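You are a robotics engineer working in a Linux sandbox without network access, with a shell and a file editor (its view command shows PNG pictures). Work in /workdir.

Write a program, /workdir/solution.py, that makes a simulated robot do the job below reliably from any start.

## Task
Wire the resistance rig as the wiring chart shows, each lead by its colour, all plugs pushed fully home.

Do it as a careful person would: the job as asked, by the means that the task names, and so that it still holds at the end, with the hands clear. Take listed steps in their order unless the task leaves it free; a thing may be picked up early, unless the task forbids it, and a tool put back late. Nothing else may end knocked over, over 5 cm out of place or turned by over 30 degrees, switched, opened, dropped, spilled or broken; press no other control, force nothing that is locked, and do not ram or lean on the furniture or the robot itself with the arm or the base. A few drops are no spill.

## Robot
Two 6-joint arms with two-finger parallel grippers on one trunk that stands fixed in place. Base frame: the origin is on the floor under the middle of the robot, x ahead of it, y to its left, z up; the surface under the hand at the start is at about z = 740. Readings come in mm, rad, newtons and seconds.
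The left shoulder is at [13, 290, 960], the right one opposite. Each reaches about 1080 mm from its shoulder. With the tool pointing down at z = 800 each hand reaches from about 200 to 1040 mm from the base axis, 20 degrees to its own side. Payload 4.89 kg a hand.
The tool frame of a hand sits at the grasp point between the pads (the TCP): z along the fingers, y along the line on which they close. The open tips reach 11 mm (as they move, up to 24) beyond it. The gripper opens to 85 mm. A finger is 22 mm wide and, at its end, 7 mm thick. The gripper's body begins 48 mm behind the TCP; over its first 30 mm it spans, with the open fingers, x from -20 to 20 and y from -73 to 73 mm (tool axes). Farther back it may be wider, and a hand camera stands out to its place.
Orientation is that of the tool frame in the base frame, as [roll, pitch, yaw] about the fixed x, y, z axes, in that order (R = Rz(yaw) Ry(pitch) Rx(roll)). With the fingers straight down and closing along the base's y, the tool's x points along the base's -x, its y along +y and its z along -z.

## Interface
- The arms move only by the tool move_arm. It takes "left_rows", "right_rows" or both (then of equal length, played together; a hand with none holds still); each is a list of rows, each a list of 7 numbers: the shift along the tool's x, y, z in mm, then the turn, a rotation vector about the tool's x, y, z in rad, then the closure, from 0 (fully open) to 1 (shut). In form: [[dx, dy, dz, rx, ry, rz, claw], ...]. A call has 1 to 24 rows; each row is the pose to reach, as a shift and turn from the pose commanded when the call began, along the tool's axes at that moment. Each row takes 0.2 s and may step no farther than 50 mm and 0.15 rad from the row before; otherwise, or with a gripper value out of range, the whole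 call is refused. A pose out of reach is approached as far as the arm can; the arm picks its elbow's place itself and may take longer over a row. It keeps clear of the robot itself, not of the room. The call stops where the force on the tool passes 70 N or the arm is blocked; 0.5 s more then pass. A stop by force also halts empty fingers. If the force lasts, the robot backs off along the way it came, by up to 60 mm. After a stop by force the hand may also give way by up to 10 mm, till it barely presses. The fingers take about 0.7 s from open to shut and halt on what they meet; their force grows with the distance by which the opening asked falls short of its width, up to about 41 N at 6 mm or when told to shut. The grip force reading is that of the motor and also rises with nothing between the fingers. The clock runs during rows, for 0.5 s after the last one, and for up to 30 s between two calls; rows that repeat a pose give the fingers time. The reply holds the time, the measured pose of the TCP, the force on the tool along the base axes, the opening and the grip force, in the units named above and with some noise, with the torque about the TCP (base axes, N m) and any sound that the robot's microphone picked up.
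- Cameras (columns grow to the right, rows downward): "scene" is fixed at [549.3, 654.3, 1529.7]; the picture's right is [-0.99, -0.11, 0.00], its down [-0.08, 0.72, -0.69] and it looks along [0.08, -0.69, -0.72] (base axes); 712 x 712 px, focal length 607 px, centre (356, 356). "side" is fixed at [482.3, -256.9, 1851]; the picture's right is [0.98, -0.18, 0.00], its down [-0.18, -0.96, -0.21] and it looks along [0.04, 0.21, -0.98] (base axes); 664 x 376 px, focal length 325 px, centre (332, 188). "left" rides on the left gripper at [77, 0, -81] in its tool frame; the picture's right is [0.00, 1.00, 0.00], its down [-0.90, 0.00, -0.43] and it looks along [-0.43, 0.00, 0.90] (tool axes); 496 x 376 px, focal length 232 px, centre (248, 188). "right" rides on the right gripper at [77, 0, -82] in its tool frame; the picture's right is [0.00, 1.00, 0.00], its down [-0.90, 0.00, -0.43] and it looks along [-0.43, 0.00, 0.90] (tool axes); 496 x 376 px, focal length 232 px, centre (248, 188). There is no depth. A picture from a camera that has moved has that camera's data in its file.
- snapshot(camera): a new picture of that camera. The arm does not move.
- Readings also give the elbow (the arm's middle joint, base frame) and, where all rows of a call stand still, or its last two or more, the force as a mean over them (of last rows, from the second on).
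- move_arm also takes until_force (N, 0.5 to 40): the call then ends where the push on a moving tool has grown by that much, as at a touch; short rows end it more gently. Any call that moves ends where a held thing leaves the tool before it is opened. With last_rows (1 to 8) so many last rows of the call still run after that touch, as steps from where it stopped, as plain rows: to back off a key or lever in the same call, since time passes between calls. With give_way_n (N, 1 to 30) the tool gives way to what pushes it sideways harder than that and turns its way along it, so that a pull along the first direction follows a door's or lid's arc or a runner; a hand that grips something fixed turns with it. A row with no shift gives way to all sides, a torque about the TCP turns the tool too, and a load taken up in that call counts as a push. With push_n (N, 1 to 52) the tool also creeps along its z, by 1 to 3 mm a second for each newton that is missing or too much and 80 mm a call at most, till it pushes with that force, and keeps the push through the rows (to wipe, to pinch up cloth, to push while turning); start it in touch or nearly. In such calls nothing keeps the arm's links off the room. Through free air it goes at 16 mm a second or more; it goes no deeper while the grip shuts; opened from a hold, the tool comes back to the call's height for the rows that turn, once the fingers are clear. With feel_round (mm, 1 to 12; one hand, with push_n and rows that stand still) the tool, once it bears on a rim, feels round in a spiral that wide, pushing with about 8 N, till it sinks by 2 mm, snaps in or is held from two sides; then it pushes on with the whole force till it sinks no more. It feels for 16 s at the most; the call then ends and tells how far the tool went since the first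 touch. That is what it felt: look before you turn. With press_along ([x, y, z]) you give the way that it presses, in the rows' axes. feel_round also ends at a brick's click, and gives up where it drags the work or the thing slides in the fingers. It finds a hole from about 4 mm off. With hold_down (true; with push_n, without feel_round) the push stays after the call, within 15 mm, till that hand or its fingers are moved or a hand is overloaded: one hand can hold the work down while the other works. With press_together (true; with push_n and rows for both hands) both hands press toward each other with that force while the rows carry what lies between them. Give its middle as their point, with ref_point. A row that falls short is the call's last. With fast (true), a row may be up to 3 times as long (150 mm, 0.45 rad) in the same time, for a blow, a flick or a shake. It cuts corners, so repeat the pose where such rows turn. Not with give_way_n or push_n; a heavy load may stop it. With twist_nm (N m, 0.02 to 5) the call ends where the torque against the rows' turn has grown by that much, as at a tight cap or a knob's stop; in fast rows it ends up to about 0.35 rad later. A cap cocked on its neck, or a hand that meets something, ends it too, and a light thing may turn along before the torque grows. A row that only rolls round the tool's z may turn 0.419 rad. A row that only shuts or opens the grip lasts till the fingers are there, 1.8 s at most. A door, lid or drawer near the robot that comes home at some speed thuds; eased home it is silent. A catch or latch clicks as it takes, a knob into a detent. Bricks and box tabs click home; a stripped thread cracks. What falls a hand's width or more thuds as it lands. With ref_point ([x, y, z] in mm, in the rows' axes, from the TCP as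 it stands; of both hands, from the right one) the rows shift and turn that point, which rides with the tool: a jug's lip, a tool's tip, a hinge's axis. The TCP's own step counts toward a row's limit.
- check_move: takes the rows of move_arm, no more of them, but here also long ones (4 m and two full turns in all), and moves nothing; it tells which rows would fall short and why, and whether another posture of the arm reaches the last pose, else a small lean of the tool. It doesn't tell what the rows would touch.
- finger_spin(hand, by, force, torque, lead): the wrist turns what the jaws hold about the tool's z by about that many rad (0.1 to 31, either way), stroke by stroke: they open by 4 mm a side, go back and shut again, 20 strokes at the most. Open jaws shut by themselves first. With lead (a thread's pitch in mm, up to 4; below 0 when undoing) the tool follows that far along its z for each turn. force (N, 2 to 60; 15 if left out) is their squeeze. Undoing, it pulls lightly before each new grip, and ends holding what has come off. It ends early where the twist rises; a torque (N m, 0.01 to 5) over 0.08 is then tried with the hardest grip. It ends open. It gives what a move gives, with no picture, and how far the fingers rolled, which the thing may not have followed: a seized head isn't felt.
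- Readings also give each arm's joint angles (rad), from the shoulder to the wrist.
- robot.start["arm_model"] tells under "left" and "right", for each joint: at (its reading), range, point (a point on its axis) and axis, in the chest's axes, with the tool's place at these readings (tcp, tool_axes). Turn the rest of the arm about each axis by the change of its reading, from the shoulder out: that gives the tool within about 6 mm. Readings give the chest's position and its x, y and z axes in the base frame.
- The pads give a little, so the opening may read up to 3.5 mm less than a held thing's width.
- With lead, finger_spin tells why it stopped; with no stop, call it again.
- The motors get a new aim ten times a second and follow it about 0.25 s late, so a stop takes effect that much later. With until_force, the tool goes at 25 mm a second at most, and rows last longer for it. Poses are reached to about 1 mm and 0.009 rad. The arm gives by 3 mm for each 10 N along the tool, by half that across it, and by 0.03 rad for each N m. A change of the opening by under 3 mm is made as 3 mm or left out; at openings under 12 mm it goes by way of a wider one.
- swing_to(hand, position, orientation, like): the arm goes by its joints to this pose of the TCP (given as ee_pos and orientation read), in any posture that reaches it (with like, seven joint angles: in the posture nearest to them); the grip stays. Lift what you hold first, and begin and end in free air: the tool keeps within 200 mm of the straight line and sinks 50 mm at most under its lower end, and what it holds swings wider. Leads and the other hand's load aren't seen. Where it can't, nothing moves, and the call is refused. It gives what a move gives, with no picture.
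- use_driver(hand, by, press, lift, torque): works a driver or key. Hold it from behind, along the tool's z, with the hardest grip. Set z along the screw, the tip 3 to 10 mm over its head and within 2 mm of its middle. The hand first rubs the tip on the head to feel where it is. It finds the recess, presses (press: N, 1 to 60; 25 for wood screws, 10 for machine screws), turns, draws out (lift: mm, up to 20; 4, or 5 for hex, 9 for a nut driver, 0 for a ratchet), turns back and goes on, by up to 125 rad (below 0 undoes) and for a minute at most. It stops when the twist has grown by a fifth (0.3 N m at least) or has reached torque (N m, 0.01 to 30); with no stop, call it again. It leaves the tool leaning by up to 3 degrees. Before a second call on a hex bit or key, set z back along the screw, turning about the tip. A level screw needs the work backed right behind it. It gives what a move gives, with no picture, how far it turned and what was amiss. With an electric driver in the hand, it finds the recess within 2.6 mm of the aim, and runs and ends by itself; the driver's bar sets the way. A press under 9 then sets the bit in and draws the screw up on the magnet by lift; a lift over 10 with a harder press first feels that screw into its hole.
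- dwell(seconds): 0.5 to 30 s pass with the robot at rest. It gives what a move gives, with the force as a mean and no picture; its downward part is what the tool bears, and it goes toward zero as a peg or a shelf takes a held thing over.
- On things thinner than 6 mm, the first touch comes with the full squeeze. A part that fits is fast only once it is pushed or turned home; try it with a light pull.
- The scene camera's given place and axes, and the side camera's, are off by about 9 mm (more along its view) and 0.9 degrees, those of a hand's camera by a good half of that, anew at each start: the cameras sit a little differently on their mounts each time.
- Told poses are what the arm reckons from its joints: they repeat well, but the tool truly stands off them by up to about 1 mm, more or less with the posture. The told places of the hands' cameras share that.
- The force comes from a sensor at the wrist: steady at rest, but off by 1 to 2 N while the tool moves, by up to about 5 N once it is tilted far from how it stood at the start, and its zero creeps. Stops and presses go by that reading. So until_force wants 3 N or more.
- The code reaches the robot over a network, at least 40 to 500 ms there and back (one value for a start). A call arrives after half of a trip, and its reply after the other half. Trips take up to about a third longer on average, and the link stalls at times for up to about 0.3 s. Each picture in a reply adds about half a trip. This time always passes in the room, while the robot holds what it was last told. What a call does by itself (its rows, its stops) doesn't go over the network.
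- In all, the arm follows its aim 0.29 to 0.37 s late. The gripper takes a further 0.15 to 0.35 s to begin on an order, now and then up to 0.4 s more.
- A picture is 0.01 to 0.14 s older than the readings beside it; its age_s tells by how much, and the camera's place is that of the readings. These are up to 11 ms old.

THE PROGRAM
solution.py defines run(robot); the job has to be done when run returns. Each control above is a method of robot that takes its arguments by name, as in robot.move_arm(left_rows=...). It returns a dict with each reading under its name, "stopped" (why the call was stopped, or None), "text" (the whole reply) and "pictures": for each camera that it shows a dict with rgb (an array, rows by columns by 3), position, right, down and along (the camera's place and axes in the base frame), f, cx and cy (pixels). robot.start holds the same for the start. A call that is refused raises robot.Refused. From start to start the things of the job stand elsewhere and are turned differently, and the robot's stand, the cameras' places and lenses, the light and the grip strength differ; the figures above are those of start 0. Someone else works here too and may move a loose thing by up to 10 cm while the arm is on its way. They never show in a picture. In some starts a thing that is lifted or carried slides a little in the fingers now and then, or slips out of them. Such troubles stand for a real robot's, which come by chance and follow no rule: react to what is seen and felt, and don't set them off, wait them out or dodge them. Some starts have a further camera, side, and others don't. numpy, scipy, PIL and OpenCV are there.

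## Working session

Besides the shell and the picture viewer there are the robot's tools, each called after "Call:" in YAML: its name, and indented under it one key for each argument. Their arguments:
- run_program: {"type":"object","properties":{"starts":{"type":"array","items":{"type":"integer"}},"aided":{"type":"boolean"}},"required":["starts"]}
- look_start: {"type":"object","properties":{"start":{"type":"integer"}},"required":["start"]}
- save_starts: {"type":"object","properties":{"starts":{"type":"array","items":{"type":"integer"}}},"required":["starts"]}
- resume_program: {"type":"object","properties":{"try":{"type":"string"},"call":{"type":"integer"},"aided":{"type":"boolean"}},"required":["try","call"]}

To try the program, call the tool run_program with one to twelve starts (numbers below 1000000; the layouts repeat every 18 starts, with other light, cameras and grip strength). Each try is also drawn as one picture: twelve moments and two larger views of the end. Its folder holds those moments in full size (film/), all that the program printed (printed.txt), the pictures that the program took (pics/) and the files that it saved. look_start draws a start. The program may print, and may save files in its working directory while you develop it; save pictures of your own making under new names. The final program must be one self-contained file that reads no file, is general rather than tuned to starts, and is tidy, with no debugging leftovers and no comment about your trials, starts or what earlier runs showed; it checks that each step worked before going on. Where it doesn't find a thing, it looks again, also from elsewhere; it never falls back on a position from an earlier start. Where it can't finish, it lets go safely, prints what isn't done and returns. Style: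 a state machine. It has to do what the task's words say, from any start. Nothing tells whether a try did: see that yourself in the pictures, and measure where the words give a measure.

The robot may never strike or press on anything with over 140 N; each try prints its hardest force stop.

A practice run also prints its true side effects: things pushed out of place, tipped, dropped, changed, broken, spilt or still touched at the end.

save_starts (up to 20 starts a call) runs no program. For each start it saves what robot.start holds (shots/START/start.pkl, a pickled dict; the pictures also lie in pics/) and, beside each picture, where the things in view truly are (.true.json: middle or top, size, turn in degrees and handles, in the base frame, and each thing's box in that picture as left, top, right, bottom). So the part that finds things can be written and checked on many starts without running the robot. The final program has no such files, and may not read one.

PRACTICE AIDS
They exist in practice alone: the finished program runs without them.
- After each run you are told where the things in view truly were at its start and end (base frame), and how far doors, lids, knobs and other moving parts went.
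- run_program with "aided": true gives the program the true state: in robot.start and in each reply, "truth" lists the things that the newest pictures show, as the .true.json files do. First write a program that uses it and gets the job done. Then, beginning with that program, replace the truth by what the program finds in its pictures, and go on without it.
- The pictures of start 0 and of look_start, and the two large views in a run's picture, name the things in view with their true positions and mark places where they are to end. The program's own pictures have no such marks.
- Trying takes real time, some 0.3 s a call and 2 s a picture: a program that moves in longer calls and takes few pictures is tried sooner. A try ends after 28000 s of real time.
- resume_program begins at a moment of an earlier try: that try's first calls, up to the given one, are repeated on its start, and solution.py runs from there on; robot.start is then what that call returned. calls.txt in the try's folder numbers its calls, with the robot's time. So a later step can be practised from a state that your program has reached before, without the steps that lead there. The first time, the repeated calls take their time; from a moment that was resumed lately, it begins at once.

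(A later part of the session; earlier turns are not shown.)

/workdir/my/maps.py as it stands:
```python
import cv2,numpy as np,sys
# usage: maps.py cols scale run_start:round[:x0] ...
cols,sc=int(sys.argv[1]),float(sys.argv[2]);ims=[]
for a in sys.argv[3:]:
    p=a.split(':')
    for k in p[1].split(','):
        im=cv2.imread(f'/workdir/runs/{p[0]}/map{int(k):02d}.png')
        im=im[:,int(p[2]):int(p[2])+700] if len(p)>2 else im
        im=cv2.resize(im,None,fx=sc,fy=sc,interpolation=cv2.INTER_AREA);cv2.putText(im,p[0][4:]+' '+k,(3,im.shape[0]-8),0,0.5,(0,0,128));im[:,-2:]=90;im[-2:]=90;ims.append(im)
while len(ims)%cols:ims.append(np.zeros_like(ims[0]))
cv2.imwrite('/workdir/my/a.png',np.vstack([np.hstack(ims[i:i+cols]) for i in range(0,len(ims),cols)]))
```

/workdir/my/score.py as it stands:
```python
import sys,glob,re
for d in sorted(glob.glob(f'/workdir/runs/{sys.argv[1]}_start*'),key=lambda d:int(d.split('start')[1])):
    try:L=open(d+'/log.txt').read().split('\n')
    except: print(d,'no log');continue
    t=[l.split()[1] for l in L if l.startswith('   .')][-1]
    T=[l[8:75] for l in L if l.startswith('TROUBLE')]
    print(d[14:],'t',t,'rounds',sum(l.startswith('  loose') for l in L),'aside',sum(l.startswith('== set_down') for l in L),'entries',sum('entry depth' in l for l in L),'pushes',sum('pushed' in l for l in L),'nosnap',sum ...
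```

Call:
run_program:
  starts: [2,10,16,6]

```text
start 2: the program ran to its end; ended at 830 s after 342 calls; force stops 0; side effects: none; picture: runs/015_start2/film.png
truly, at the start (base frame, mm): red patch lead middle [587.0, -122.0, 743.0]; red banana plug middle [717.0, -73.0, 746.0], turned -88.0 degrees; red banana plug middle [719.0, -163.0, 746.0], turned -88.0 degrees; yellow patch lead middle [597.0, 528.0, 743.0]; yellow banana plug middle [734.0, 506.0, 746.0], turned -118.0 degrees; yellow banana plug middle [691.0, 426.0, 746.0], turned -118.0 degrees; black patch lead middle [563.0, 162.0, 742.0]; black banana plug middle [745.0, 187.0, 746.0], turned -117.0 degrees; black banana plug middle [649.0, 0.0, 746.0], turned -117.0 degrees; blue patch lead middle [540.0, -248.0, 743.0]; blue banana plug middle [677.0, -224.0, 746.0], turned -99.0 degrees; blue banana plug middle [663.0, -313.0, 746.0], turned -99.0 degrees; green patch lead middle [490.0, 261.0, 742.0]; green banana plug middle [629.0, 256.0, 746.0], turned -110.0 degrees; green banana plug middle [598.0, 173.0, 747.0], turned -111.0 degrees
truly, at the end (base frame, mm): red patch lead middle [684.0, 354.0, 766.0]; red banana plug middle [784.0, 276.0, 776.0], turned -90.0 degrees; red banana plug middle [784.0, 455.0, 776.0], turned 86.0 degrees; yellow patch lead middle [656.0, 172.0, 753.0]; yellow banana plug middle [784.0, 224.0, 776.0], turned -90.0 degrees; yellow banana plug middle [784.0, 113.0, 776.0], turned -90.0 degrees; black patch lead middle [679.0, 189.0, 758.0]; black banana plug middle [784.0, 395.0, 776.0], turned -90.0 degrees; black banana plug middle [784.0, -43.0, 776.0], turned -90.0 degrees; blue patch lead middle [664.0, -50.0, 755.0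]; blue banana plug middle [784.0, 61.0, 776.0], turned -90.0 degrees; blue banana plug middle [784.0, -170.0, 776.0], turned -90.0 degrees; green patch lead middle [666.0, -108.0, 756.0]; green banana plug middle [784.0, 9.0, 776.0], turned -90.0 degrees; green banana plug middle [784.0, -230.0, 776.0], turned -90.0 degrees
lay_out: stopped in row 1 (left hand): the held thing left the tool; the commanded pose is now the measured one
approach: there is no room for the fingers at the black lead
The rig is wired as the chart shows, and all plugs are home.

start 10: the program ran to its end; ended at 774 s after 330 calls; force stops 0; side effects: none; picture: runs/015_start10/film.png
truly, at the start (base frame, mm): red patch lead middle [544.0, -118.0, 743.0]; red banana plug middle [660.0, -43.0, 746.0], turned -82.0 degrees; red banana plug middle [682.0, -132.0, 746.0], turned -77.0 degrees; yellow patch lead middle [413.0, 306.0, 740.0]; yellow banana plug middle [533.0, 374.0, 746.0], turned -79.0 degrees; yellow banana plug middle [550.0, 287.0, 746.0], turned -79.0 degrees; black patch lead middle [497.0, 42.0, 743.0]; black banana plug middle [669.0, 114.0, 746.0], turned -102.0 degrees; black banana plug middle [616.0, -100.0, 746.0], turned -103.0 degrees; blue patch lead middle [539.0, -306.0, 743.0]; blue banana plug middle [640.0, -211.0, 746.0], turned -66.0 degrees; blue banana plug middle [677.0, -293.0, 746.0], turned -66.0 degrees; green patch lead middle [512.0, 256.0, 743.0]; green banana plug middle [650.0, 253.0, 746.0], turned -111.0 degrees; green banana plug middle [617.0, 169.0, 746.0], turned -111.0 degrees
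truly, at the end (base frame, mm): red patch lead middle [632.0, 343.0, 771.0]; red banana plug middle [734.0, 276.0, 776.0], turned -90.0 degrees; red banana plug middle [734.0, 455.0, 776.0], turned 89.0 degrees; yellow patch lead middle [605.0, 167.0, 754.0]; yellow banana plug middle [734.0, 224.0, 776.0], turned -90.0 degrees; yellow banana plug middle [734.0, 113.0, 776.0], turned -90.0 degrees; black patch lead middle [629.0, 180.0, 761.0]; black banana plug middle [734.0, 395.0, 776.0], turned -90.0 degrees; black banana plug middle [734.0, -43.0, 776.0], turned -90.0 degrees; blue patch lead middle [617.0, -48.0, 764.0]; blue banana plug middle [734.0, -170.0, 776.0], turned -90.0 degrees; blue banana plug middle [734.0, 61.0, 776.0], turned 90.0 degrees; green patch lead middle [620.0, -123.0, 765.0]; green banana plug middle [734.0, -230.0, 776.0], turned 90.0 degrees; green banana plug middle [734.0, 9.0, 776.0], turned -90.0 degrees
approach: there is no room for the fingers at the black lead
lay_out: the arm fell short
The rig is wired as the chart shows, and all plugs are home.

start 16: the program ran to its end; ended at 942 s after 373 calls; force stops 0; side effects: none; picture: runs/015_start16/film.png
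truly, at the start (base frame, mm): red patch lead middle [563.0, -107.0, 742.0]; red banana plug middle [697.0, -49.0, 746.0], turned -76.0 degrees; red banana plug middle [689.0, -127.0, 746.0], turned -80.0 degrees; yellow patch lead middle [561.0, 399.0, 742.0]; yellow banana plug middle [700.0, 404.0, 746.0], turned -107.0 degrees; yellow banana plug middle [673.0, 318.0, 746.0], turned -107.0 degrees; black patch lead middle [591.0, 178.0, 745.0]; black banana plug middle [775.0, 210.0, 746.0], turned -117.0 degrees; black banana plug middle [680.0, 23.0, 746.0], turned -117.0 degrees; blue patch lead middle [610.0, -218.0, 743.0]; blue banana plug middle [745.0, -184.0, 746.0], turned -89.0 degrees; blue banana plug middle [737.0, -273.0, 746.0], turned -95.0 degrees; green patch lead middle [536.0, 224.0, 742.0]; green banana plug middle [670.0, 263.0, 746.0], turned -92.0 degrees; green banana plug middle [666.0, 173.0, 746.0], turned -92.0 degrees
truly, at the end (base frame, mm): red patch lead middle [717.0, 379.0, 769.0]; red banana plug middle [834.0, 276.0, 776.0], turned -90.0 degrees; red banana plug middle [834.0, 455.0, 776.0], turned -88.0 degrees; yellow patch lead middle [704.0, 168.0, 757.0]; yellow banana plug middle [834.0, 224.0, 776.0], turned -90.0 degrees; yellow banana plug middle [834.0, 113.0, 776.0], turned -90.0 degrees; black patch lead middle [726.0, 165.0, 763.0]; black banana plug middle [834.0, -43.0, 776.0], turned 89.0 degrees; black banana plug middle [834.0, 395.0, 776.0], turned -90.0 degrees; blue patch lead middle [720.0, -64.0, 763.0]; blue banana plug middle [834.0, -170.0, 776.0], turned 90.0 degrees; blue banana plug middle [834.0, 61.0, 776.0], turned -90.0 degrees; green patch lead middle [715.0, -107.0, 758.0]; green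 banana plug middle [834.0, 9.0, 776.0], turned -90.0 degrees; green banana plug middle [834.0, -230.0, 776.0], turned -90.0 degrees
lay_out: stopped in row 14 (right hand): the force on the tool changed by as much as was asked; the commanded pose now lies on the row's line, as far along as the tool got
lay_out: stopped in row 8 (left hand): the force on the tool changed by as much as was asked; the commanded pose now lies on the row's line, as far along as the tool got
lay_out: stopped in row 8 (left hand): the force on the tool changed by as much as was asked; the commanded pose now lies on the row's line, as far along as the tool got
The rig is wired as the chart shows, and all plugs are home.

start 6: the program ran to its end; ended at 772 s after 331 calls; force stops 0; side effects: none; picture: runs/015_start6/film.png
truly, at the start (base frame, mm): red patch lead middle [459.0, -173.0, 743.0]; red banana plug middle [580.0, -105.0, 746.0], turned -80.0 degrees; red banana plug middle [597.0, -194.0, 746.0], turned -80.0 degrees; yellow patch lead middle [440.0, 324.0, 743.0]; yellow banana plug middle [536.0, 424.0, 746.0], turned -63.0 degrees; yellow banana plug middle [578.0, 344.0, 746.0], turned -63.0 degrees; black patch lead middle [421.0, 53.0, 742.0]; black banana plug middle [574.0, 157.0, 746.0], turned -88.0 degrees; black banana plug middle [570.0, -53.0, 746.0], turned -90.0 degrees; blue patch lead middle [500.0, -310.0, 743.0]; blue banana plug middle [638.0, -291.0, 746.0], turned -101.0 degrees; blue banana plug middle [621.0, -379.0, 746.0], turned -101.0 degrees; green patch lead middle [424.0, 114.0, 744.0]; green banana plug middle [515.0, 212.0, 746.0], turned -70.0 degrees; green banana plug middle [576.0, 109.0, 746.0], turned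 -73.0 degrees
truly, at the end (base frame, mm): red patch lead middle [577.0, 289.0, 773.0]; red banana plug middle [684.0, 226.0, 776.0], turned -90.0 degrees; red banana plug middle [684.0, 405.0, 776.0], turned 90.0 degrees; yellow patch lead middle [565.0, 121.0, 768.0]; yellow banana plug middle [684.0, 63.0, 776.0], turned 90.0 degrees; yellow banana plug middle [684.0, 174.0, 776.0], turned -90.0 degrees; black patch lead middle [575.0, 136.0, 765.0]; black banana plug middle [684.0, 345.0, 776.0], turned -90.0 degrees; black banana plug middle [684.0, -93.0, 776.0], turned -90.0 degrees; blue patch lead middle [564.0, -102.0, 756.0]; blue banana plug middle [684.0, 11.0, 776.0], turned -90.0 degrees; blue banana plug middle [684.0, -220.0, 776.0], turned -90.0 degrees; green patch lead middle [565.0, -161.0, 756.0]; green banana plug middle [684.0, -41.0, 776.0], turned -90.0 degrees; green banana plug middle [684.0, -280.0, 776.0], turned -90.0 degrees
lay_out: stopped in row 8 (left hand): the force on the tool changed by as much as was asked; the commanded pose now lies on the row's line, as far along as the tool got
The rig is wired as the chart shows, and all plugs are home.
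```

```bash
cd /workdir && python3 my/score.py 015 && python3 my/stat.py 015
```

```text
015_start2 t 829.9 rounds 13 aside 1 entries 11 pushes 10 nosnap 0 
     lay_out stopped in row 1 (left hand): the held thing left the tool; 
     approach there is no room for the fingers at the black lead
015_start6 t 771.7 rounds 11 aside 0 entries 16 pushes 10 nosnap 0 
     lay_out stopped in row 8 (left hand): the force on the tool changed
015_start10 t 773.8 rounds 12 aside 0 entries 10 pushes 10 nosnap 0 
     approach there is no room for the fingers at the black lead 
     lay_out the arm fell short
015_start16 t 941.3 rounds 14 aside 1 entries 12 pushes 12 nosnap 2 
     lay_out stopped in row 14 (right hand): the force on the tool chang 
     lay_out stopped in row 8 (left hand): the force on the tool changed 
     lay_out stopped in row 8 (left hand): the force on the tool changed
015_start2 
1 lyel3 L >4 x-0.5 y+0.6 p+0.02 e8.6[0.3 -0.6] P1.9T 
2 lyel3 x-0.3 y+0.7 p+0.02 e9.9[0.2 0.6] P2.4T 
3 lred2 L >2 x-0.3 y+1.0 p+0.04 e6.8[0.4 -0. ] P3.2T 
4 lred0 x-0.7 y+1.1 p+0.04 e7.4[0.4 -1.1] P-0.3T@-0.01 
5 rblu8 L >5 x-0.5 y+0.7 p+0.07 e7.2[0.6 -0.6] P2.9T 
6 rblu8 x+0.1 y+0.9 p+0.08 e9.2[0.1 -0.1] P4.2T 
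7 lgre6 L >6 !lay_out 
8 lgre6 L >6 x-1.0 y+1.1 p+0.05 e9.1[0.5 -0.5] P4.2T 
9 rgre9 x-0.6 y+0.8 p+0.09 e9.3[-0.6 -0.4] P1.2T !approach 
11 lbla- L >None 
12 lbla1 L >1 x-0.1 y+0.8 p+0.07 e1.6[0.2 1.3] e11.0[-0. -0.3] felt P0.9T 
13 rbla7 x-0.2 y+1.0 p+0.05 e7.1[0.4 -0.3] P2.6T s0:1.4 p17.9 s0:1.6 s1:1.1 p17.3 s1:1.1 s2:1.0 p20.3 s2:1.1 s3:0.5 p17.6 s3:0.8 s4:0.5 p20.4 s4:0.8 s5:0.6 p20.7 s5:0.5 s6:0.7 p18.7 s6:0.9 s7:0.5 p18.6 s7:0.8 s8:-0.3 p18.0 s8:0.1 s9:0.2 p18.2 s9:0.1
015_start6 
1 lred2 L >2 x-0.4 y-0.5 p+0.05 e6.5[0. 0.4] e12.9[0.5 -0.8] felt P3.7T@-0.01 
2 lred0 x-1.0 y-0.8 p+0.13 e1.5[-0.7 0. ] e10.4[0.1 -3.2] felt P2.0T@-0.06 
3 rblu8 L >5 x-0.0 y-3.0 p+0.02 e-0.2[0.3 0.5] e10.9[-1.5 -0.2] felt P0.8T 
4 rblu8 x+0.9 y-2.9 p+0.04 e8.0[-0.7 -0.1] P-0.3T 
5 lyel3 L >3 x-0.3 y-0.8 p+0.02 e6.4[-0.1 -0.2] e12.5[0.3 -2. ] felt P0.3T@-0.03 
6 lyel4 x+0.4 y-0.7 p+0.04 e6.7[0.5 0.1] P-0.1T 
7 lgre6 L >6 x-0.5 y-1.1 p+0.05 e6.2[0.7 0.1] e11.4[0.4 -0.5] felt P-1.3T 
8 rgre9 x+0.5 y-3.0 p+0.07 e8.9[-0.3 0. ] P-0.0T 
9 lbla1 L >1 !lay_out 
10 lbla1 L >1 x-0.2 y-0.9 p+0.04 e9.6[-0.7 -0.1] P1.7T 
11 rbla7 x+0.6 y-3.0 p+0.02 e1.4[-0.3 -0.8] e12.4[-1.2 -0.3] felt P-0.0T s0:0.5 p18.5 s0:0.7 s1:0.8 p18.0 s1:1.2 s2:0.9 p17.4 s2:1.2 s3:1.2 p18.0 s3:1.2 s4:1.9 p16.6 s4:1.4 s5:0.9 p18.0 s5:0.8 s6:1.8 p17.8 s6:1.9 s7:1.2 p17.3 s7:1.2 s8:1.7 p16.6 s8:2.1 s9:2.2 p16.0 s9:1.9
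015_start10 
1 lred2 L >2 x-0.2 y+0.8 p+0.06 e9.0[0. -0.5] P0.1T 
2 lred0 x-0.1 y+0.8 p+0.08 e7.4[0.6 -0.2] P-0.2T 
3 rblu8 L >8 x-0.4 y+0.6 p+0.05 e7.7[0.4 0.4] P-0.5T 
4 lblu5 x-0.0 y+0.8 p+0.08 e7.9[0.5 -0.3] P0.0T 
5 lgre6 L >6 x-0.6 y+0.9 p+0.10 e9.2[0.7 -0. ] P-0.2T 
6 rgre9 x-0.4 y+0.8 p+0.06 e7.4[0.8 0.5] P-0.6T 
7 lyel3 L >4 x+0.1 y+1.0 p+0.03 e7.9[0.6 -0.7] P0.3T 
8 lyel3 x+0.5 y+1.0 p+0.05 e9.6[0.2 -0.4] P0.2T !approach 
10 lbla- L >None !lay_out 
11 lbla1 L >1 x+0.0 y+0.8 p+0.05 e9.0[0.1 -0. ] P-0.2T 
12 rbla7 x-0.4 y+0.7 p+0.02 e6.7[0.1 0.1] P-0.8T s0:0.9 p17.5 s0:0.7 s1:1.2 p17.0 s1:1.4 s2:0.7 p17.3 s2:0.7 s3:0.2 p17.2 s3:0.4 s4:0.3 p17.6 s4:0.6 s5:0.6 p17.2 s5:0.3 s6:-0.1 p17.1 s6:0.3 s7:1.2 p16.9 s7:0.9 s8:1.0 p17.3 s8:1.1 s9:1.1 p17.1 s9:1.2
015_start16 
1 lyel3 L >4 x-0.4 y+0.7 p+0.04 e7.0[0.9 -0.1] P-0.3T 
2 lyel3 x+0.7 y+0.9 p+0.02 e7.6[0.6 0.4] P0.6T 
3 rblu8 L >5 !lay_out 
4 rblu8 L >5 x-0.2 y+0.6 p+0.05 e7.4[0.2 -0.4] P0.1T 
5 rblu8 x+0.0 y+0.7 p+0.06 e9.6[0.4 -0.3] P0.4T 
6 lred2 L >2 !lay_out 
7 lbla1 L >1 x-0.7 y+0.7 p+0.05 e6.2[-0.4 0.1] e12.5[-0.4 -2.1] felt P-1.0T@-0.04 
8 rbla7 x-0.2 y+0.5 p+0.04 e7.8[0.2 -0.2] P0.3T 
9 lgre6 L >6 !lay_out 
10 lgre6 L >6 x+0.2 y+0.9 p+0.08 e7.9[0.9 0.4] P0.5T 
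11 rgre9 x+0.5 y+0.5 p+0.08 e7.9[0. 0.2] P0.6T 
12 rred- L >None 
13 lred2 L >2 x+0.8 y+1.1 p+0.05 e8.4[0.5 0.3] P0.4T 
14 lred0 x+0.0 y+0.8 p+0.11 e1.0[-0.1 -0.1] e6.1[-0. 1.6] felt P-6.1F@0.06 P-9.9F@0.01 P0.5T@0.11 s0:1.4 p16.8 s0:1.6 s1:1.2 p17.3 s1:1.5 s2:0.6 p17.2 s2:0.7 s3:0.7 p17.8 s3:1.1 s4:0.4 p17.2 s4:0.8 s5:1.0 p17.3 s5:0.9 s6:0.6 p17.1 s6:0.2 s7:0.6 p17.5 s7:1.1 s8:0.5 p17.5 s8:0.7 s9:0.4 p17.4 s9:0.2
```

View /workdir/runs/015_start16/film.png

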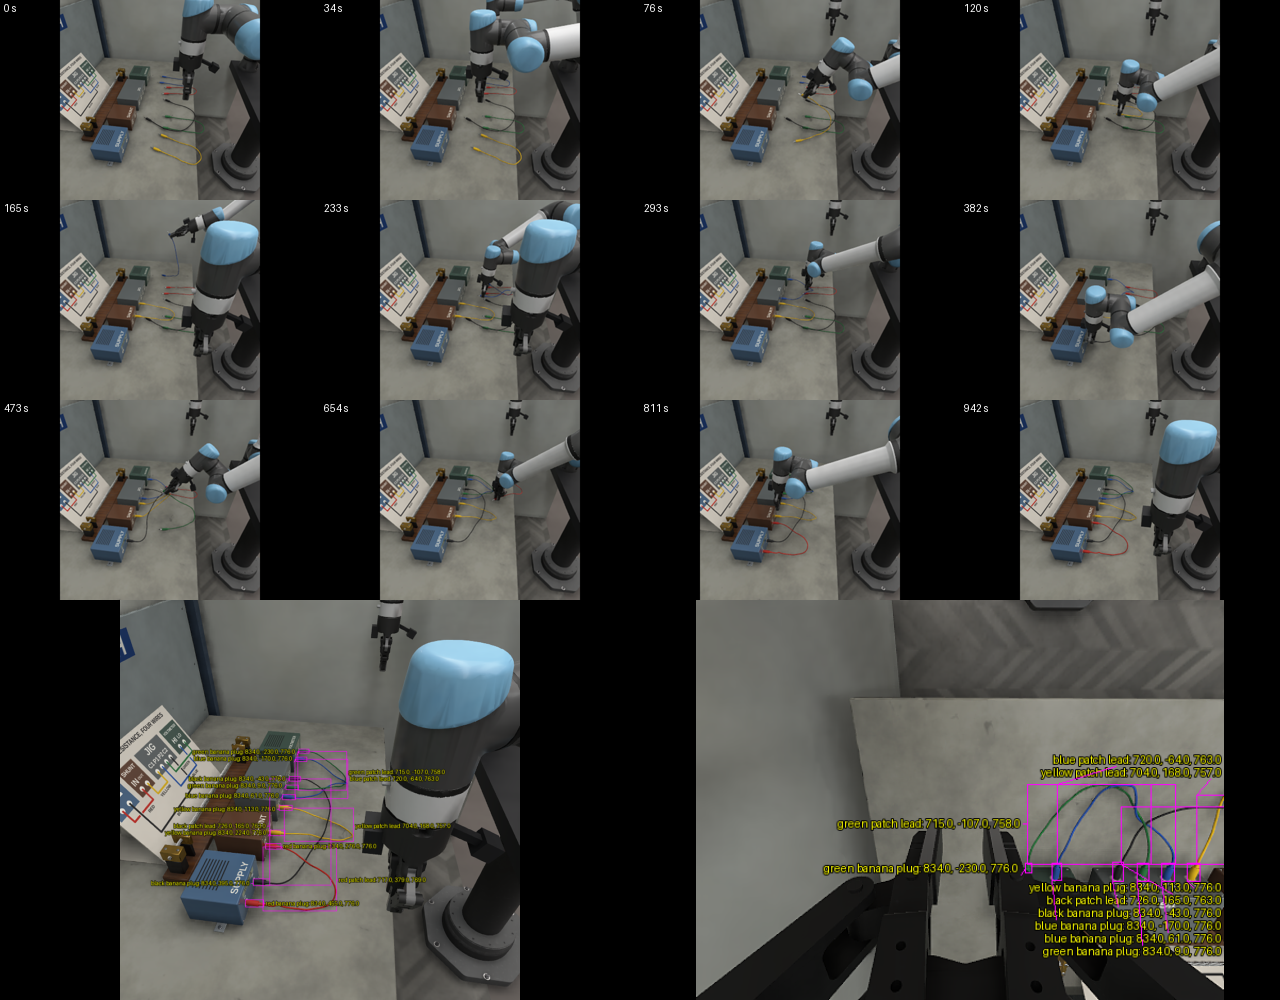

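```bash
cd /workdir && for s in 16 6 10 2; do echo "--- $s"; grep -n -B5 -A7 "TROUBLE lay_out" runs/015_start$s/log.txt | cut -c1-200; done
```

```text
--- 16
106-== lay_out ('right', 'blue', 8)
107-  spot [-140. -335.    6.] room 90.0 cost -554
108-  spot [-245. -110.    6.] room 45.0 cost -442
109-  lays for 5
110-   . 165.0 r to 673 -183 1246|-0.00 1.10 err 0.1 -0.5 -135.9|-0.003 0.003 F 3 2 -4 w 12.8 {'until_force': 7.0} stopped in row 14 (right hand): the force on the tool changed by as much as was asked
111:TROUBLE lay_out stopped in row 14 (right hand): the force on the tool changed by as much as was asked; the commanded pose now lies on the row's line, as far along as the tool got
112-== recover ('right', 'blue', 5)
113-   . 166.2 r to 674 -184 1110|-0.00 1.10 err 0.1 0.1 0.1|-0.003 0.000 F 3 2 -4 w 12.8 {'until_force': 7.0} 
114-   . 181.2 r to 669 -183 767|-0.00 0.15 err -0.7 -0.3 0.7|-0.004 0.003 F -1 1 0 w 12.8 {'until_force': 6} stopped in row 23 (right hand): the force on the tool changed by as much as was asked; the
115-   . 182.3 r to 668 -184 767|-0.01 0.15 err 0.1 0.0 0.0|-0.000 0.000 F -0 0 0 w 12.8  
116-   . 184.2 r to 668 -184 767|-0.01 0.15 err 0.2 0.0 0.0|-0.000 -0.008 F -0 1 -1 w 22.3  
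117-   . 185.9 r to 662 -184 852|-0.01 0.15 err 0.3 0.4 0.0|-0.000 -0.008 F 1 1 -2 w 22.3  
118-== inspect ('right', 'blue', 5)
--
201-== lay_out ('left', 'red', 2)
202-  spot [-140.  235.    6.] room 83.0 cost -448
203-  spot [-140.  340.    6.] room 135.0 cost -657
204-  lays for 2
205-   . 305.9 l to 674 -49 1246|-0.00 1.10 err 10.2 0.3 -319.8|0.139 -0.529 F 2 1 -3 w 12.8 {'until_force': 7.0} stopped in row 8 (left hand): the force on the tool changed by as much as was asked; t
206:TROUBLE lay_out stopped in row 8 (left hand): the force on the tool changed by as much as was asked; the commanded pose now lies on the row's line, as far along as the tool got
207-== recover ('left', 'red', 2)
208-   . 307.2 l to 684 -49 926|-0.00 0.57 err -0.3 -0.2 0.1|-0.008 0.008 F 2 1 -3 w 12.8 {'until_force': 7.0} 
209-   . 314.6 l to 679 -49 767|-0.00 0.15 err -1.9 -1.3 1.5|-0.001 -0.003 F -1 0 2 w 12.8 {'until_force': 6} 
210-   . 315.7 l to 677 -50 768|-0.00 0.15 err -0.1 0.0 0.0|0.000 0.000 F -0 0 2 w 12.8  
211-   . 317.7 l to 677 -50 768|-0.00 0.15 err -0.3 -0.3 -0.2|0.000 0.000 F -1 -1 3 w 21.6  
212-   . 319.4 l to 671 -50 853|-0.00 0.15 err 0.6 0.5 -0.3|-0.000 0.002 F -0 0 -1 w 21.6  
213-== inspect ('left', 'red', 2)
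--
298-   . 464.8 l to 657 175 767|-0.05 0.15 err 0.3 0.0 -0.1|-0.002 -0.000 F 0 -0 0 w 12.8  
299-== lay_out ('left', 'green', 6)
300-  spot [-155. -350.    6.] room 100.0 cost -607
301-  lays for 6
302-   . 473.5 l to 674 175 1246|-0.00 1.10 err -6.8 -0.2 -302.2|-0.027 -0.447 F 4 1 -4 w 12.8 {'until_force': 7.0} stopped in row 8 (left hand): the force on the tool changed by as much as was asked;
303:TROUBLE lay_out stopped in row 8 (left hand): the force on the tool changed by as much as was asked; the commanded pose now lies on the row's line, as far along as the tool got
304-== recover ('left', 'green', 6)
305-   . 474.6 l to 667 174 944|-0.00 0.65 err 0.0 0.7 0.3|-0.001 -0.006 F 3 1 -4 w 12.8 {'until_force': 7.0} 
306-   . 482.7 l to 663 175 767|-0.00 0.15 err -2.4 -0.9 1.9|0.001 -0.009 F -0 -0 0 w 12.8 {'until_force': 6} 
307-   . 483.8 l to 660 174 768|-0.00 0.14 err 0.0 -0.1 -0.1|-0.000 0.000 F -0 0 0 w 12.8  
308-   . 485.7 l to 660 174 768|-0.00 0.14 err 0.0 -0.1 0.0|-0.000 0.000 F -0 0 0 w 22.3  
309-   . 487.5 l to 654 174 854|-0.00 0.14 err -0.7 -0.1 -0.2|-0.000 0.000 F -0 0 -0 w 22.3  
310-== inspect ('left', 'green', 6)
--- 6
324-== lay_out ('left', 'black', 1)
325-  spot [-230.  -35.    6.] room 82.0 cost -637
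326-  spot [-230.  160.    6.] room 86.0 cost -601
327-  lays for 1
328-   . 488.5 l to 525 156 1396|0.00 1.10 err 23.6 -0.4 -428.3|-0.028 -0.536 F -0 0 -4 w 12.8 {'until_force': 7.0} stopped in row 8 (left hand): the force on the tool changed by as much as was asked;
329:TROUBLE lay_out stopped in row 8 (left hand): the force on the tool changed by as much as was asked; the commanded pose now lies on the row's line, as far along as the tool got
330-== recover ('left', 'black', 1)
331-   . 489.5 l to 549 156 967|0.00 0.56 err -0.1 0.2 0.3|-0.005 -0.007 F 0 -0 -4 w 12.8 {'until_force': 7.0} 
332-   . 498.2 l to 544 156 766|0.00 0.15 err -0.7 -0.2 1.0|0.001 0.004 F -1 1 1 w 12.8 {'until_force': 6} 
333-   . 499.1 l to 544 156 767|0.00 0.15 err 0.0 0.0 0.0|-0.000 -0.009 F -1 0 0 w 12.8  
334-   . 500.9 l to 544 156 767|0.00 0.14 err 0.0 0.0 0.1|0.000 0.000 F -0 1 1 w 21.6  
335-   . 502.4 l to 538 155 852|0.00 0.14 err -0.7 0.2 0.1|0.000 0.000 F -1 0 0 w 21.6  
336-== inspect ('left', 'black', 1)
--- 10
325-  lays for None
326-   . 470.5 l to 574 -80 1294|-0.00 1.10 err 1.0 0.5 -0.3|-0.000 -0.004 F 0 -0 0 w 2.1 {'until_force': 7.0} 
327-   . 473.6 l to 529 47 1304|-0.00 1.10 err 0.1 0.6 -0.3|-0.000 -0.004 F 1 0 1 w 2.1  
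328-   . 479.2 l to 474 -110 1025|-0.00 0.55 err 0.5 -0.1 0.5|0.002 0.004 F 0 -0 0 w 2.1  
329-   . 483.1 l to 474 -283 866|-0.00 0.15 err 0.8 17.5 15.7|-0.000 0.040 F 1 0 0 w 2.1  
330:TROUBLE lay_out the arm fell short
331-== recover ('left', 'black', None)
332-   . 484.2 l to 484 -265 882|-0.00 0.19 err -8.7 0.0 0.0|-0.000 0.000 F 0 0 0 w 2.1 {'until_force': 7.0} 
333-   . 489.8 l to 479 -265 766|-0.00 0.15 err 0.1 -1.1 1.0|0.001 0.004 F -0 -0 1 w 2.1 {'until_force': 6} 
334-   . 490.9 l to 479 -266 767|-0.00 0.15 err 0.0 0.1 -0.1|0.000 0.000 F -0 -0 2 w 2.1  
335-   . 492.7 l to 479 -266 767|-0.00 0.15 err -0.3 -0.2 -0.3|-0.001 -0.002 F -0 -1 3 w 21.9  
336-   . 494.4 l to 473 -266 852|-0.00 0.15 err 0.3 0.2 -0.3|-0.001 -0.002 F 1 -0 -0 w 21.9  
337-== inspect ('left', 'black', None)
--- 2
243-   . 350.5 l to 596 177 768|-0.40 0.15 err 0.0 0.0 0.1|0.000 0.000 F -0 0 1 w 12.8  
244-== lay_out ('left', 'green', 6)
245-  spot [-140. -350.    6.] room 95.0 cost -631
246-  lays for 6
247-   . 352.3 l to 625 177 1246|-0.00 1.10 err -29.5 0.1 -456.9|-0.394 -0.948 F 0 -0 -0 w 0.0 {'until_force': 7.0} stopped in row 1 (left hand): the held thing left the tool; the commanded pose is no
248:TROUBLE lay_out stopped in row 1 (left hand): the held thing left the tool; the commanded pose is now the measured one
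249-== recover ('left', 'green', 6)
250-   . 353.4 l to 596 177 789|-0.40 0.15 err 0.0 0.0 0.0|0.000 0.000 F 0 -0 -0 w 0.0  
251-   . 355.5 l to 596 177 789|-0.40 0.15 err 0.0 0.0 0.0|0.000 0.000 F 0 -0 -1 w 21.9  
252-   . 357.2 l to 590 180 874|-0.40 0.15 err -0.5 0.6 0.3|0.000 0.000 F 0 -0 0 w 21.9  
253-== inspect ('left', 'green', 6)
254-   . 359.7 l to 646 313 1071|-0.00 0.00 err -0.1 0.6 0.0|-0.002 0.002 F 0 -0 0 w 21.9  
255-   . 359.7 r to 645 -87 1071|-0.00 0.00 err 0.3 0.4 -0.2|-0.001 -0.002 F -0 -0 -0 w 21.6  
```

```bash
cd /workdir && for s in 16 6 10 2; do echo "--- $s"; grep -n "|-\?0.0. 1.10 err" runs/015_start$s/log.txt | cut -c1-130; done; python3 my/maps.py 2 0.6 015_start16:3,4,6,7,9,10 015_start6:9,10
```

```text
--- 16
42:   . 68.2 l to 674 322 1246|-0.00 1.10 err -0.9 1.6 -0.1|0.013 0.006 F 0 1 -0 w 12.8 {'until_force': 7.0} 
43:   . 70.7 l to 735 363 1256|-0.00 1.10 err -0.1 -0.2 -0.2|-0.003 -0.004 F -0 1 -1 w 12.8  
110:   . 165.0 r to 673 -183 1246|-0.00 1.10 err 0.1 -0.5 -135.9|-0.003 0.003 F 3 2 -4 w 12.8 {'until_force': 7.0} stopped in row 
113:   . 166.2 r to 674 -184 1110|-0.00 1.10 err 0.1 0.1 0.1|-0.003 0.000 F 3 2 -4 w 12.8 {'until_force': 7.0} 
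137:   . 221.0 r to 673 -247 1246|-0.00 1.10 err -0.0 0.4 0.8|-0.004 -0.004 F 2 2 -6 w 12.8 {'until_force': 7.0} 
138:   . 223.7 r to 733 -192 1256|-0.00 1.10 err 0.2 0.2 0.7|-0.008 0.001 F 2 1 -5 w 12.8  
205:   . 305.9 l to 674 -49 1246|-0.00 1.10 err 10.2 0.3 -319.8|0.139 -0.529 F 2 1 -3 w 12.8 {'until_force': 7.0} stopped in row 8
232:   . 361.9 l to 674 28 1395|-0.00 1.10 err 2.0 -0.5 -0.9|0.004 -0.001 F 0 1 -1 w 12.8 {'until_force': 7.0} 
233:   . 364.5 l to 614 49 1405|-0.00 1.10 err -0.1 0.2 0.4|0.004 -0.001 F 0 1 -0 w 12.8  
302:   . 473.5 l to 674 175 1246|-0.00 1.10 err -6.8 -0.2 -302.2|-0.027 -0.447 F 4 1 -4 w 12.8 {'until_force': 7.0} stopped in row
328:   . 521.7 l to 674 267 1246|-0.00 1.10 err 1.2 0.0 0.5|-0.004 0.002 F 0 0 -1 w 12.8 {'until_force': 7.0} 
329:   . 527.6 l to 715 -198 1255|-0.00 1.10 err 0.3 -0.3 0.0|-0.004 0.002 F -0 1 -0 w 12.8  
330:   . 529.8 l to 718 -237 1256|-0.00 1.10 err 1.2 0.3 0.1|0.011 -0.004 F -1 1 -0 w 12.8  
395:   . 621.0 r to 673 -125 1182|-0.00 1.10 err 0.0 0.2 -0.1|0.001 -0.002 F 2 2 -6 w 1.9 {'until_force': 7.0} 
396:   . 624.3 r to 629 19 1192|-0.00 1.10 err 0.5 -0.2 -0.5|0.001 -0.002 F 4 1 -5 w 1.6  
423:   . 677.1 l to 674 -5 1246|-0.00 1.10 err 0.2 0.1 -0.6|-0.001 -0.001 F -0 1 -1 w 12.8 {'until_force': 7.0} 
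424:   . 682.9 l to 735 453 1256|-0.00 1.10 err 0.6 -0.6 0.1|-0.001 -0.001 F -0 1 -0 w 12.8  
425:   . 684.6 l to 735 453 1256|-0.00 1.10 err 0.5 -0.1 -0.1|-0.001 -0.001 F 0 1 -0 w 12.8  
--- 6
41:   . 64.2 l to 526 -107 1246|0.00 1.10 err -0.1 1.1 0.0|0.006 0.001 F -2 2 1 w 12.8 {'until_force': 7.0} 
42:   . 69.8 l to 571 367 1254|0.00 1.10 err 0.4 -1.0 1.0|0.004 0.003 F -2 1 1 w 12.8  
43:   . 72.7 l to 584 505 1256|0.00 1.10 err 0.5 0.6 0.4|0.001 -0.006 F -1 1 1 w 12.8  
116:   . 188.4 r to 527 -292 1246|0.00 1.10 err -0.9 -1.5 -0.6|0.008 0.005 F 0 1 -2 w 12.8 {'until_force': 7.0} 
117:   . 190.9 r to 586 -230 1256|0.00 1.10 err -0.0 -0.2 -0.3|-0.001 -0.001 F 0 0 -2 w 12.8  
186:   . 282.1 l to 525 340 1246|0.00 1.10 err 0.1 -0.2 0.0|-0.005 -0.001 F -2 1 1 w 12.8 {'until_force': 7.0} 
187:   . 287.1 l to 526 10 1256|0.00 1.10 err -0.4 0.3 -0.8|-0.002 -0.001 F -1 2 1 w 12.8  
257:   . 396.4 l to 525 210 1246|0.00 1.10 err -1.2 -1.3 -0.8|0.004 0.001 F -1 2 0 w 12.8 {'until_force': 7.0} 
258:   . 401.9 l to 582 -251 1255|0.00 1.10 err -1.9 -0.3 -1.2|-0.010 0.003 F -2 2 1 w 12.8  
259:   . 403.9 l to 587 -290 1256|0.00 1.10 err 0.1 0.4 -0.3|0.007 -0.003 F -1 2 1 w 12.8  
328:   . 488.5 l to 525 156 1396|0.00 1.10 err 23.6 -0.4 -428.3|-0.028 -0.536 F -0 0 -4 w 12.8 {'until_force': 7.0} stopped in row
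355:   . 540.2 l to 525 154 1396|0.00 1.10 err 1.1 0.3 -0.6|-0.001 -0.000 F -2 2 0 w 12.8 {'until_force': 7.0} 
356:   . 543.1 l to 496 25 1406|0.00 1.10 err -0.4 -0.4 0.5|0.001 0.001 F -2 2 1 w 12.8  
--- 10
41:   . 68.2 l to 574 -42 1245|-0.00 1.10 err -0.8 0.2 -0.5|0.001 0.003 F 0 0 1 w 12.9 {'until_force': 7.0} 
42:   . 73.9 l to 632 432 1255|-0.00 1.10 err -0.8 0.2 0.5|0.005 0.003 F 0 0 1 w 12.9  
43:   . 75.8 l to 635 452 1255|-0.00 1.10 err 0.3 -0.1 0.2|-0.010 -0.001 F 0 -0 1 w 12.9  
110:   . 169.7 r to 574 -215 1245|-0.00 1.10 err -0.3 -0.7 0.2|0.001 0.000 F 4 1 2 w 12.9 {'until_force': 7.0} 
111:   . 173.8 r to 634 17 1255|-0.00 1.10 err -0.3 -0.3 0.2|0.001 0.000 F 3 1 2 w 12.9  
178:   . 266.8 l to 574 173 1245|-0.00 1.10 err -0.3 0.2 -0.4|-0.005 0.000 F 1 0 0 w 12.9 {'until_force': 7.0} 
179:   . 272.5 l to 634 -238 1255|-0.00 1.10 err -1.8 0.0 -0.2|-0.007 0.000 F 1 0 1 w 12.9  
180:   . 273.6 l to 634 -238 1255|-0.00 1.10 err 0.3 -0.2 0.8|-0.007 0.000 F -0 1 1 w 12.9  
247:   . 365.1 l to 574 275 1245|-0.00 1.10 err 0.2 -1.4 0.0|-0.005 -0.002 F 1 -0 0 w 12.9 {'until_force': 7.0} 
248:   . 367.4 l to 529 287 1255|-0.00 1.10 err 0.3 0.5 -0.2|-0.005 -0.002 F 1 0 1 w 12.9  
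326:   . 470.5 l to 574 -80 1294|-0.00 1.10 err 1.0 0.5 -0.3|-0.000 -0.004 F 0 -0 0 w 2.1 {'until_force': 7.0} 
327:   . 473.6 l to 529 47 1304|-0.00 1.10 err 0.1 0.6 -0.3|-0.000 -0.004 F 1 0 1 w 2.1  
356:   . 536.5 l to 574 17 1394|-0.00 1.10 err -0.4 -1.0 0.3|0.003 0.001 F 1 0 0 w 12.9 {'until_force': 7.0} 
357:   . 538.8 l to 529 47 1404|-0.00 1.10 err 0.1 -0.2 -0.2|-0.012 0.001 F 0 0 0 w 12.9  
--- 2
42:   . 68.6 l to 626 431 1246|-0.00 1.10 err 0.7 0.4 -0.4|0.002 -0.004 F 1 -2 -0 w 12.8 {'until_force': 7.0} 
43:   . 71.1 l to 656 363 1256|-0.00 1.10 err -0.2 0.9 -0.5|0.001 0.003 F 0 -2 0 w 12.8  
110:   . 172.9 l to 625 -72 1246|-0.00 1.10 err 0.5 2.1 -0.2|0.009 -0.002 F -0 -3 0 w 12.8 {'until_force': 7.0} 
111:   . 178.6 l to 679 395 1255|-0.00 1.10 err 0.4 0.2 0.5|-0.007 0.003 F 0 -3 -0 w 12.8  
112:   . 180.9 l to 686 453 1256|-0.00 1.10 err -0.0 -0.2 0.1|-0.006 0.003 F 0 -3 -0 w 12.8  
180:   . 276.4 r to 624 -222 1246|-0.00 1.10 err -0.1 -1.0 0.0|-0.006 0.005 F 2 -0 -2 w 12.8 {'until_force': 7.0} 
181:   . 279.0 r to 684 -177 1256|-0.00 1.10 err -0.3 0.5 0.2|0.003 0.002 F 2 -0 -2 w 12.8  
247:   . 352.3 l to 625 177 1246|-0.00 1.10 err -29.5 0.1 -456.9|-0.394 -0.948 F 0 -0 -0 w 0.0 {'until_force': 7.0} stopped in row
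271:   . 391.2 l to 626 260 1246|-0.00 1.10 err -0.0 -0.2 -0.3|-0.001 -0.003 F -1 -2 -1 w 12.8 {'until_force': 7.0} 
272:   . 396.9 l to 680 -199 1255|-0.00 1.10 err -0.5 0.6 -0.4|-0.003 0.003 F -0 -1 -0 w 12.8  
273:   . 399.1 l to 684 -237 1256|-0.00 1.10 err -0.2 0.2 -0.1|-0.001 0.000 F -0 -2 -0 w 12.8  
351:   . 502.8 l to 626 241 1328|-0.00 1.10 err -1.4 0.7 0.2|-0.004 -0.000 F 0 -3 -0 w 3.2 {'until_force': 7.0} 
352:   . 506.7 l to 565 49 1338|-0.00 1.10 err 0.1 -0.1 0.6|-0.004 0.000 F 1 -2 0 w 3.2  
379:   . 565.1 l to 626 291 1394|-0.00 1.10 err 0.1 -0.5 -0.6|0.004 0.000 F 1 -2 0 w 12.8 {'until_force': 7.0} 
380:   . 569.2 l to 565 64 1404|-0.00 1.10 err -0.4 -0.2 0.0|-0.003 0.000 F 1 -2 -0 w 12.8  
```

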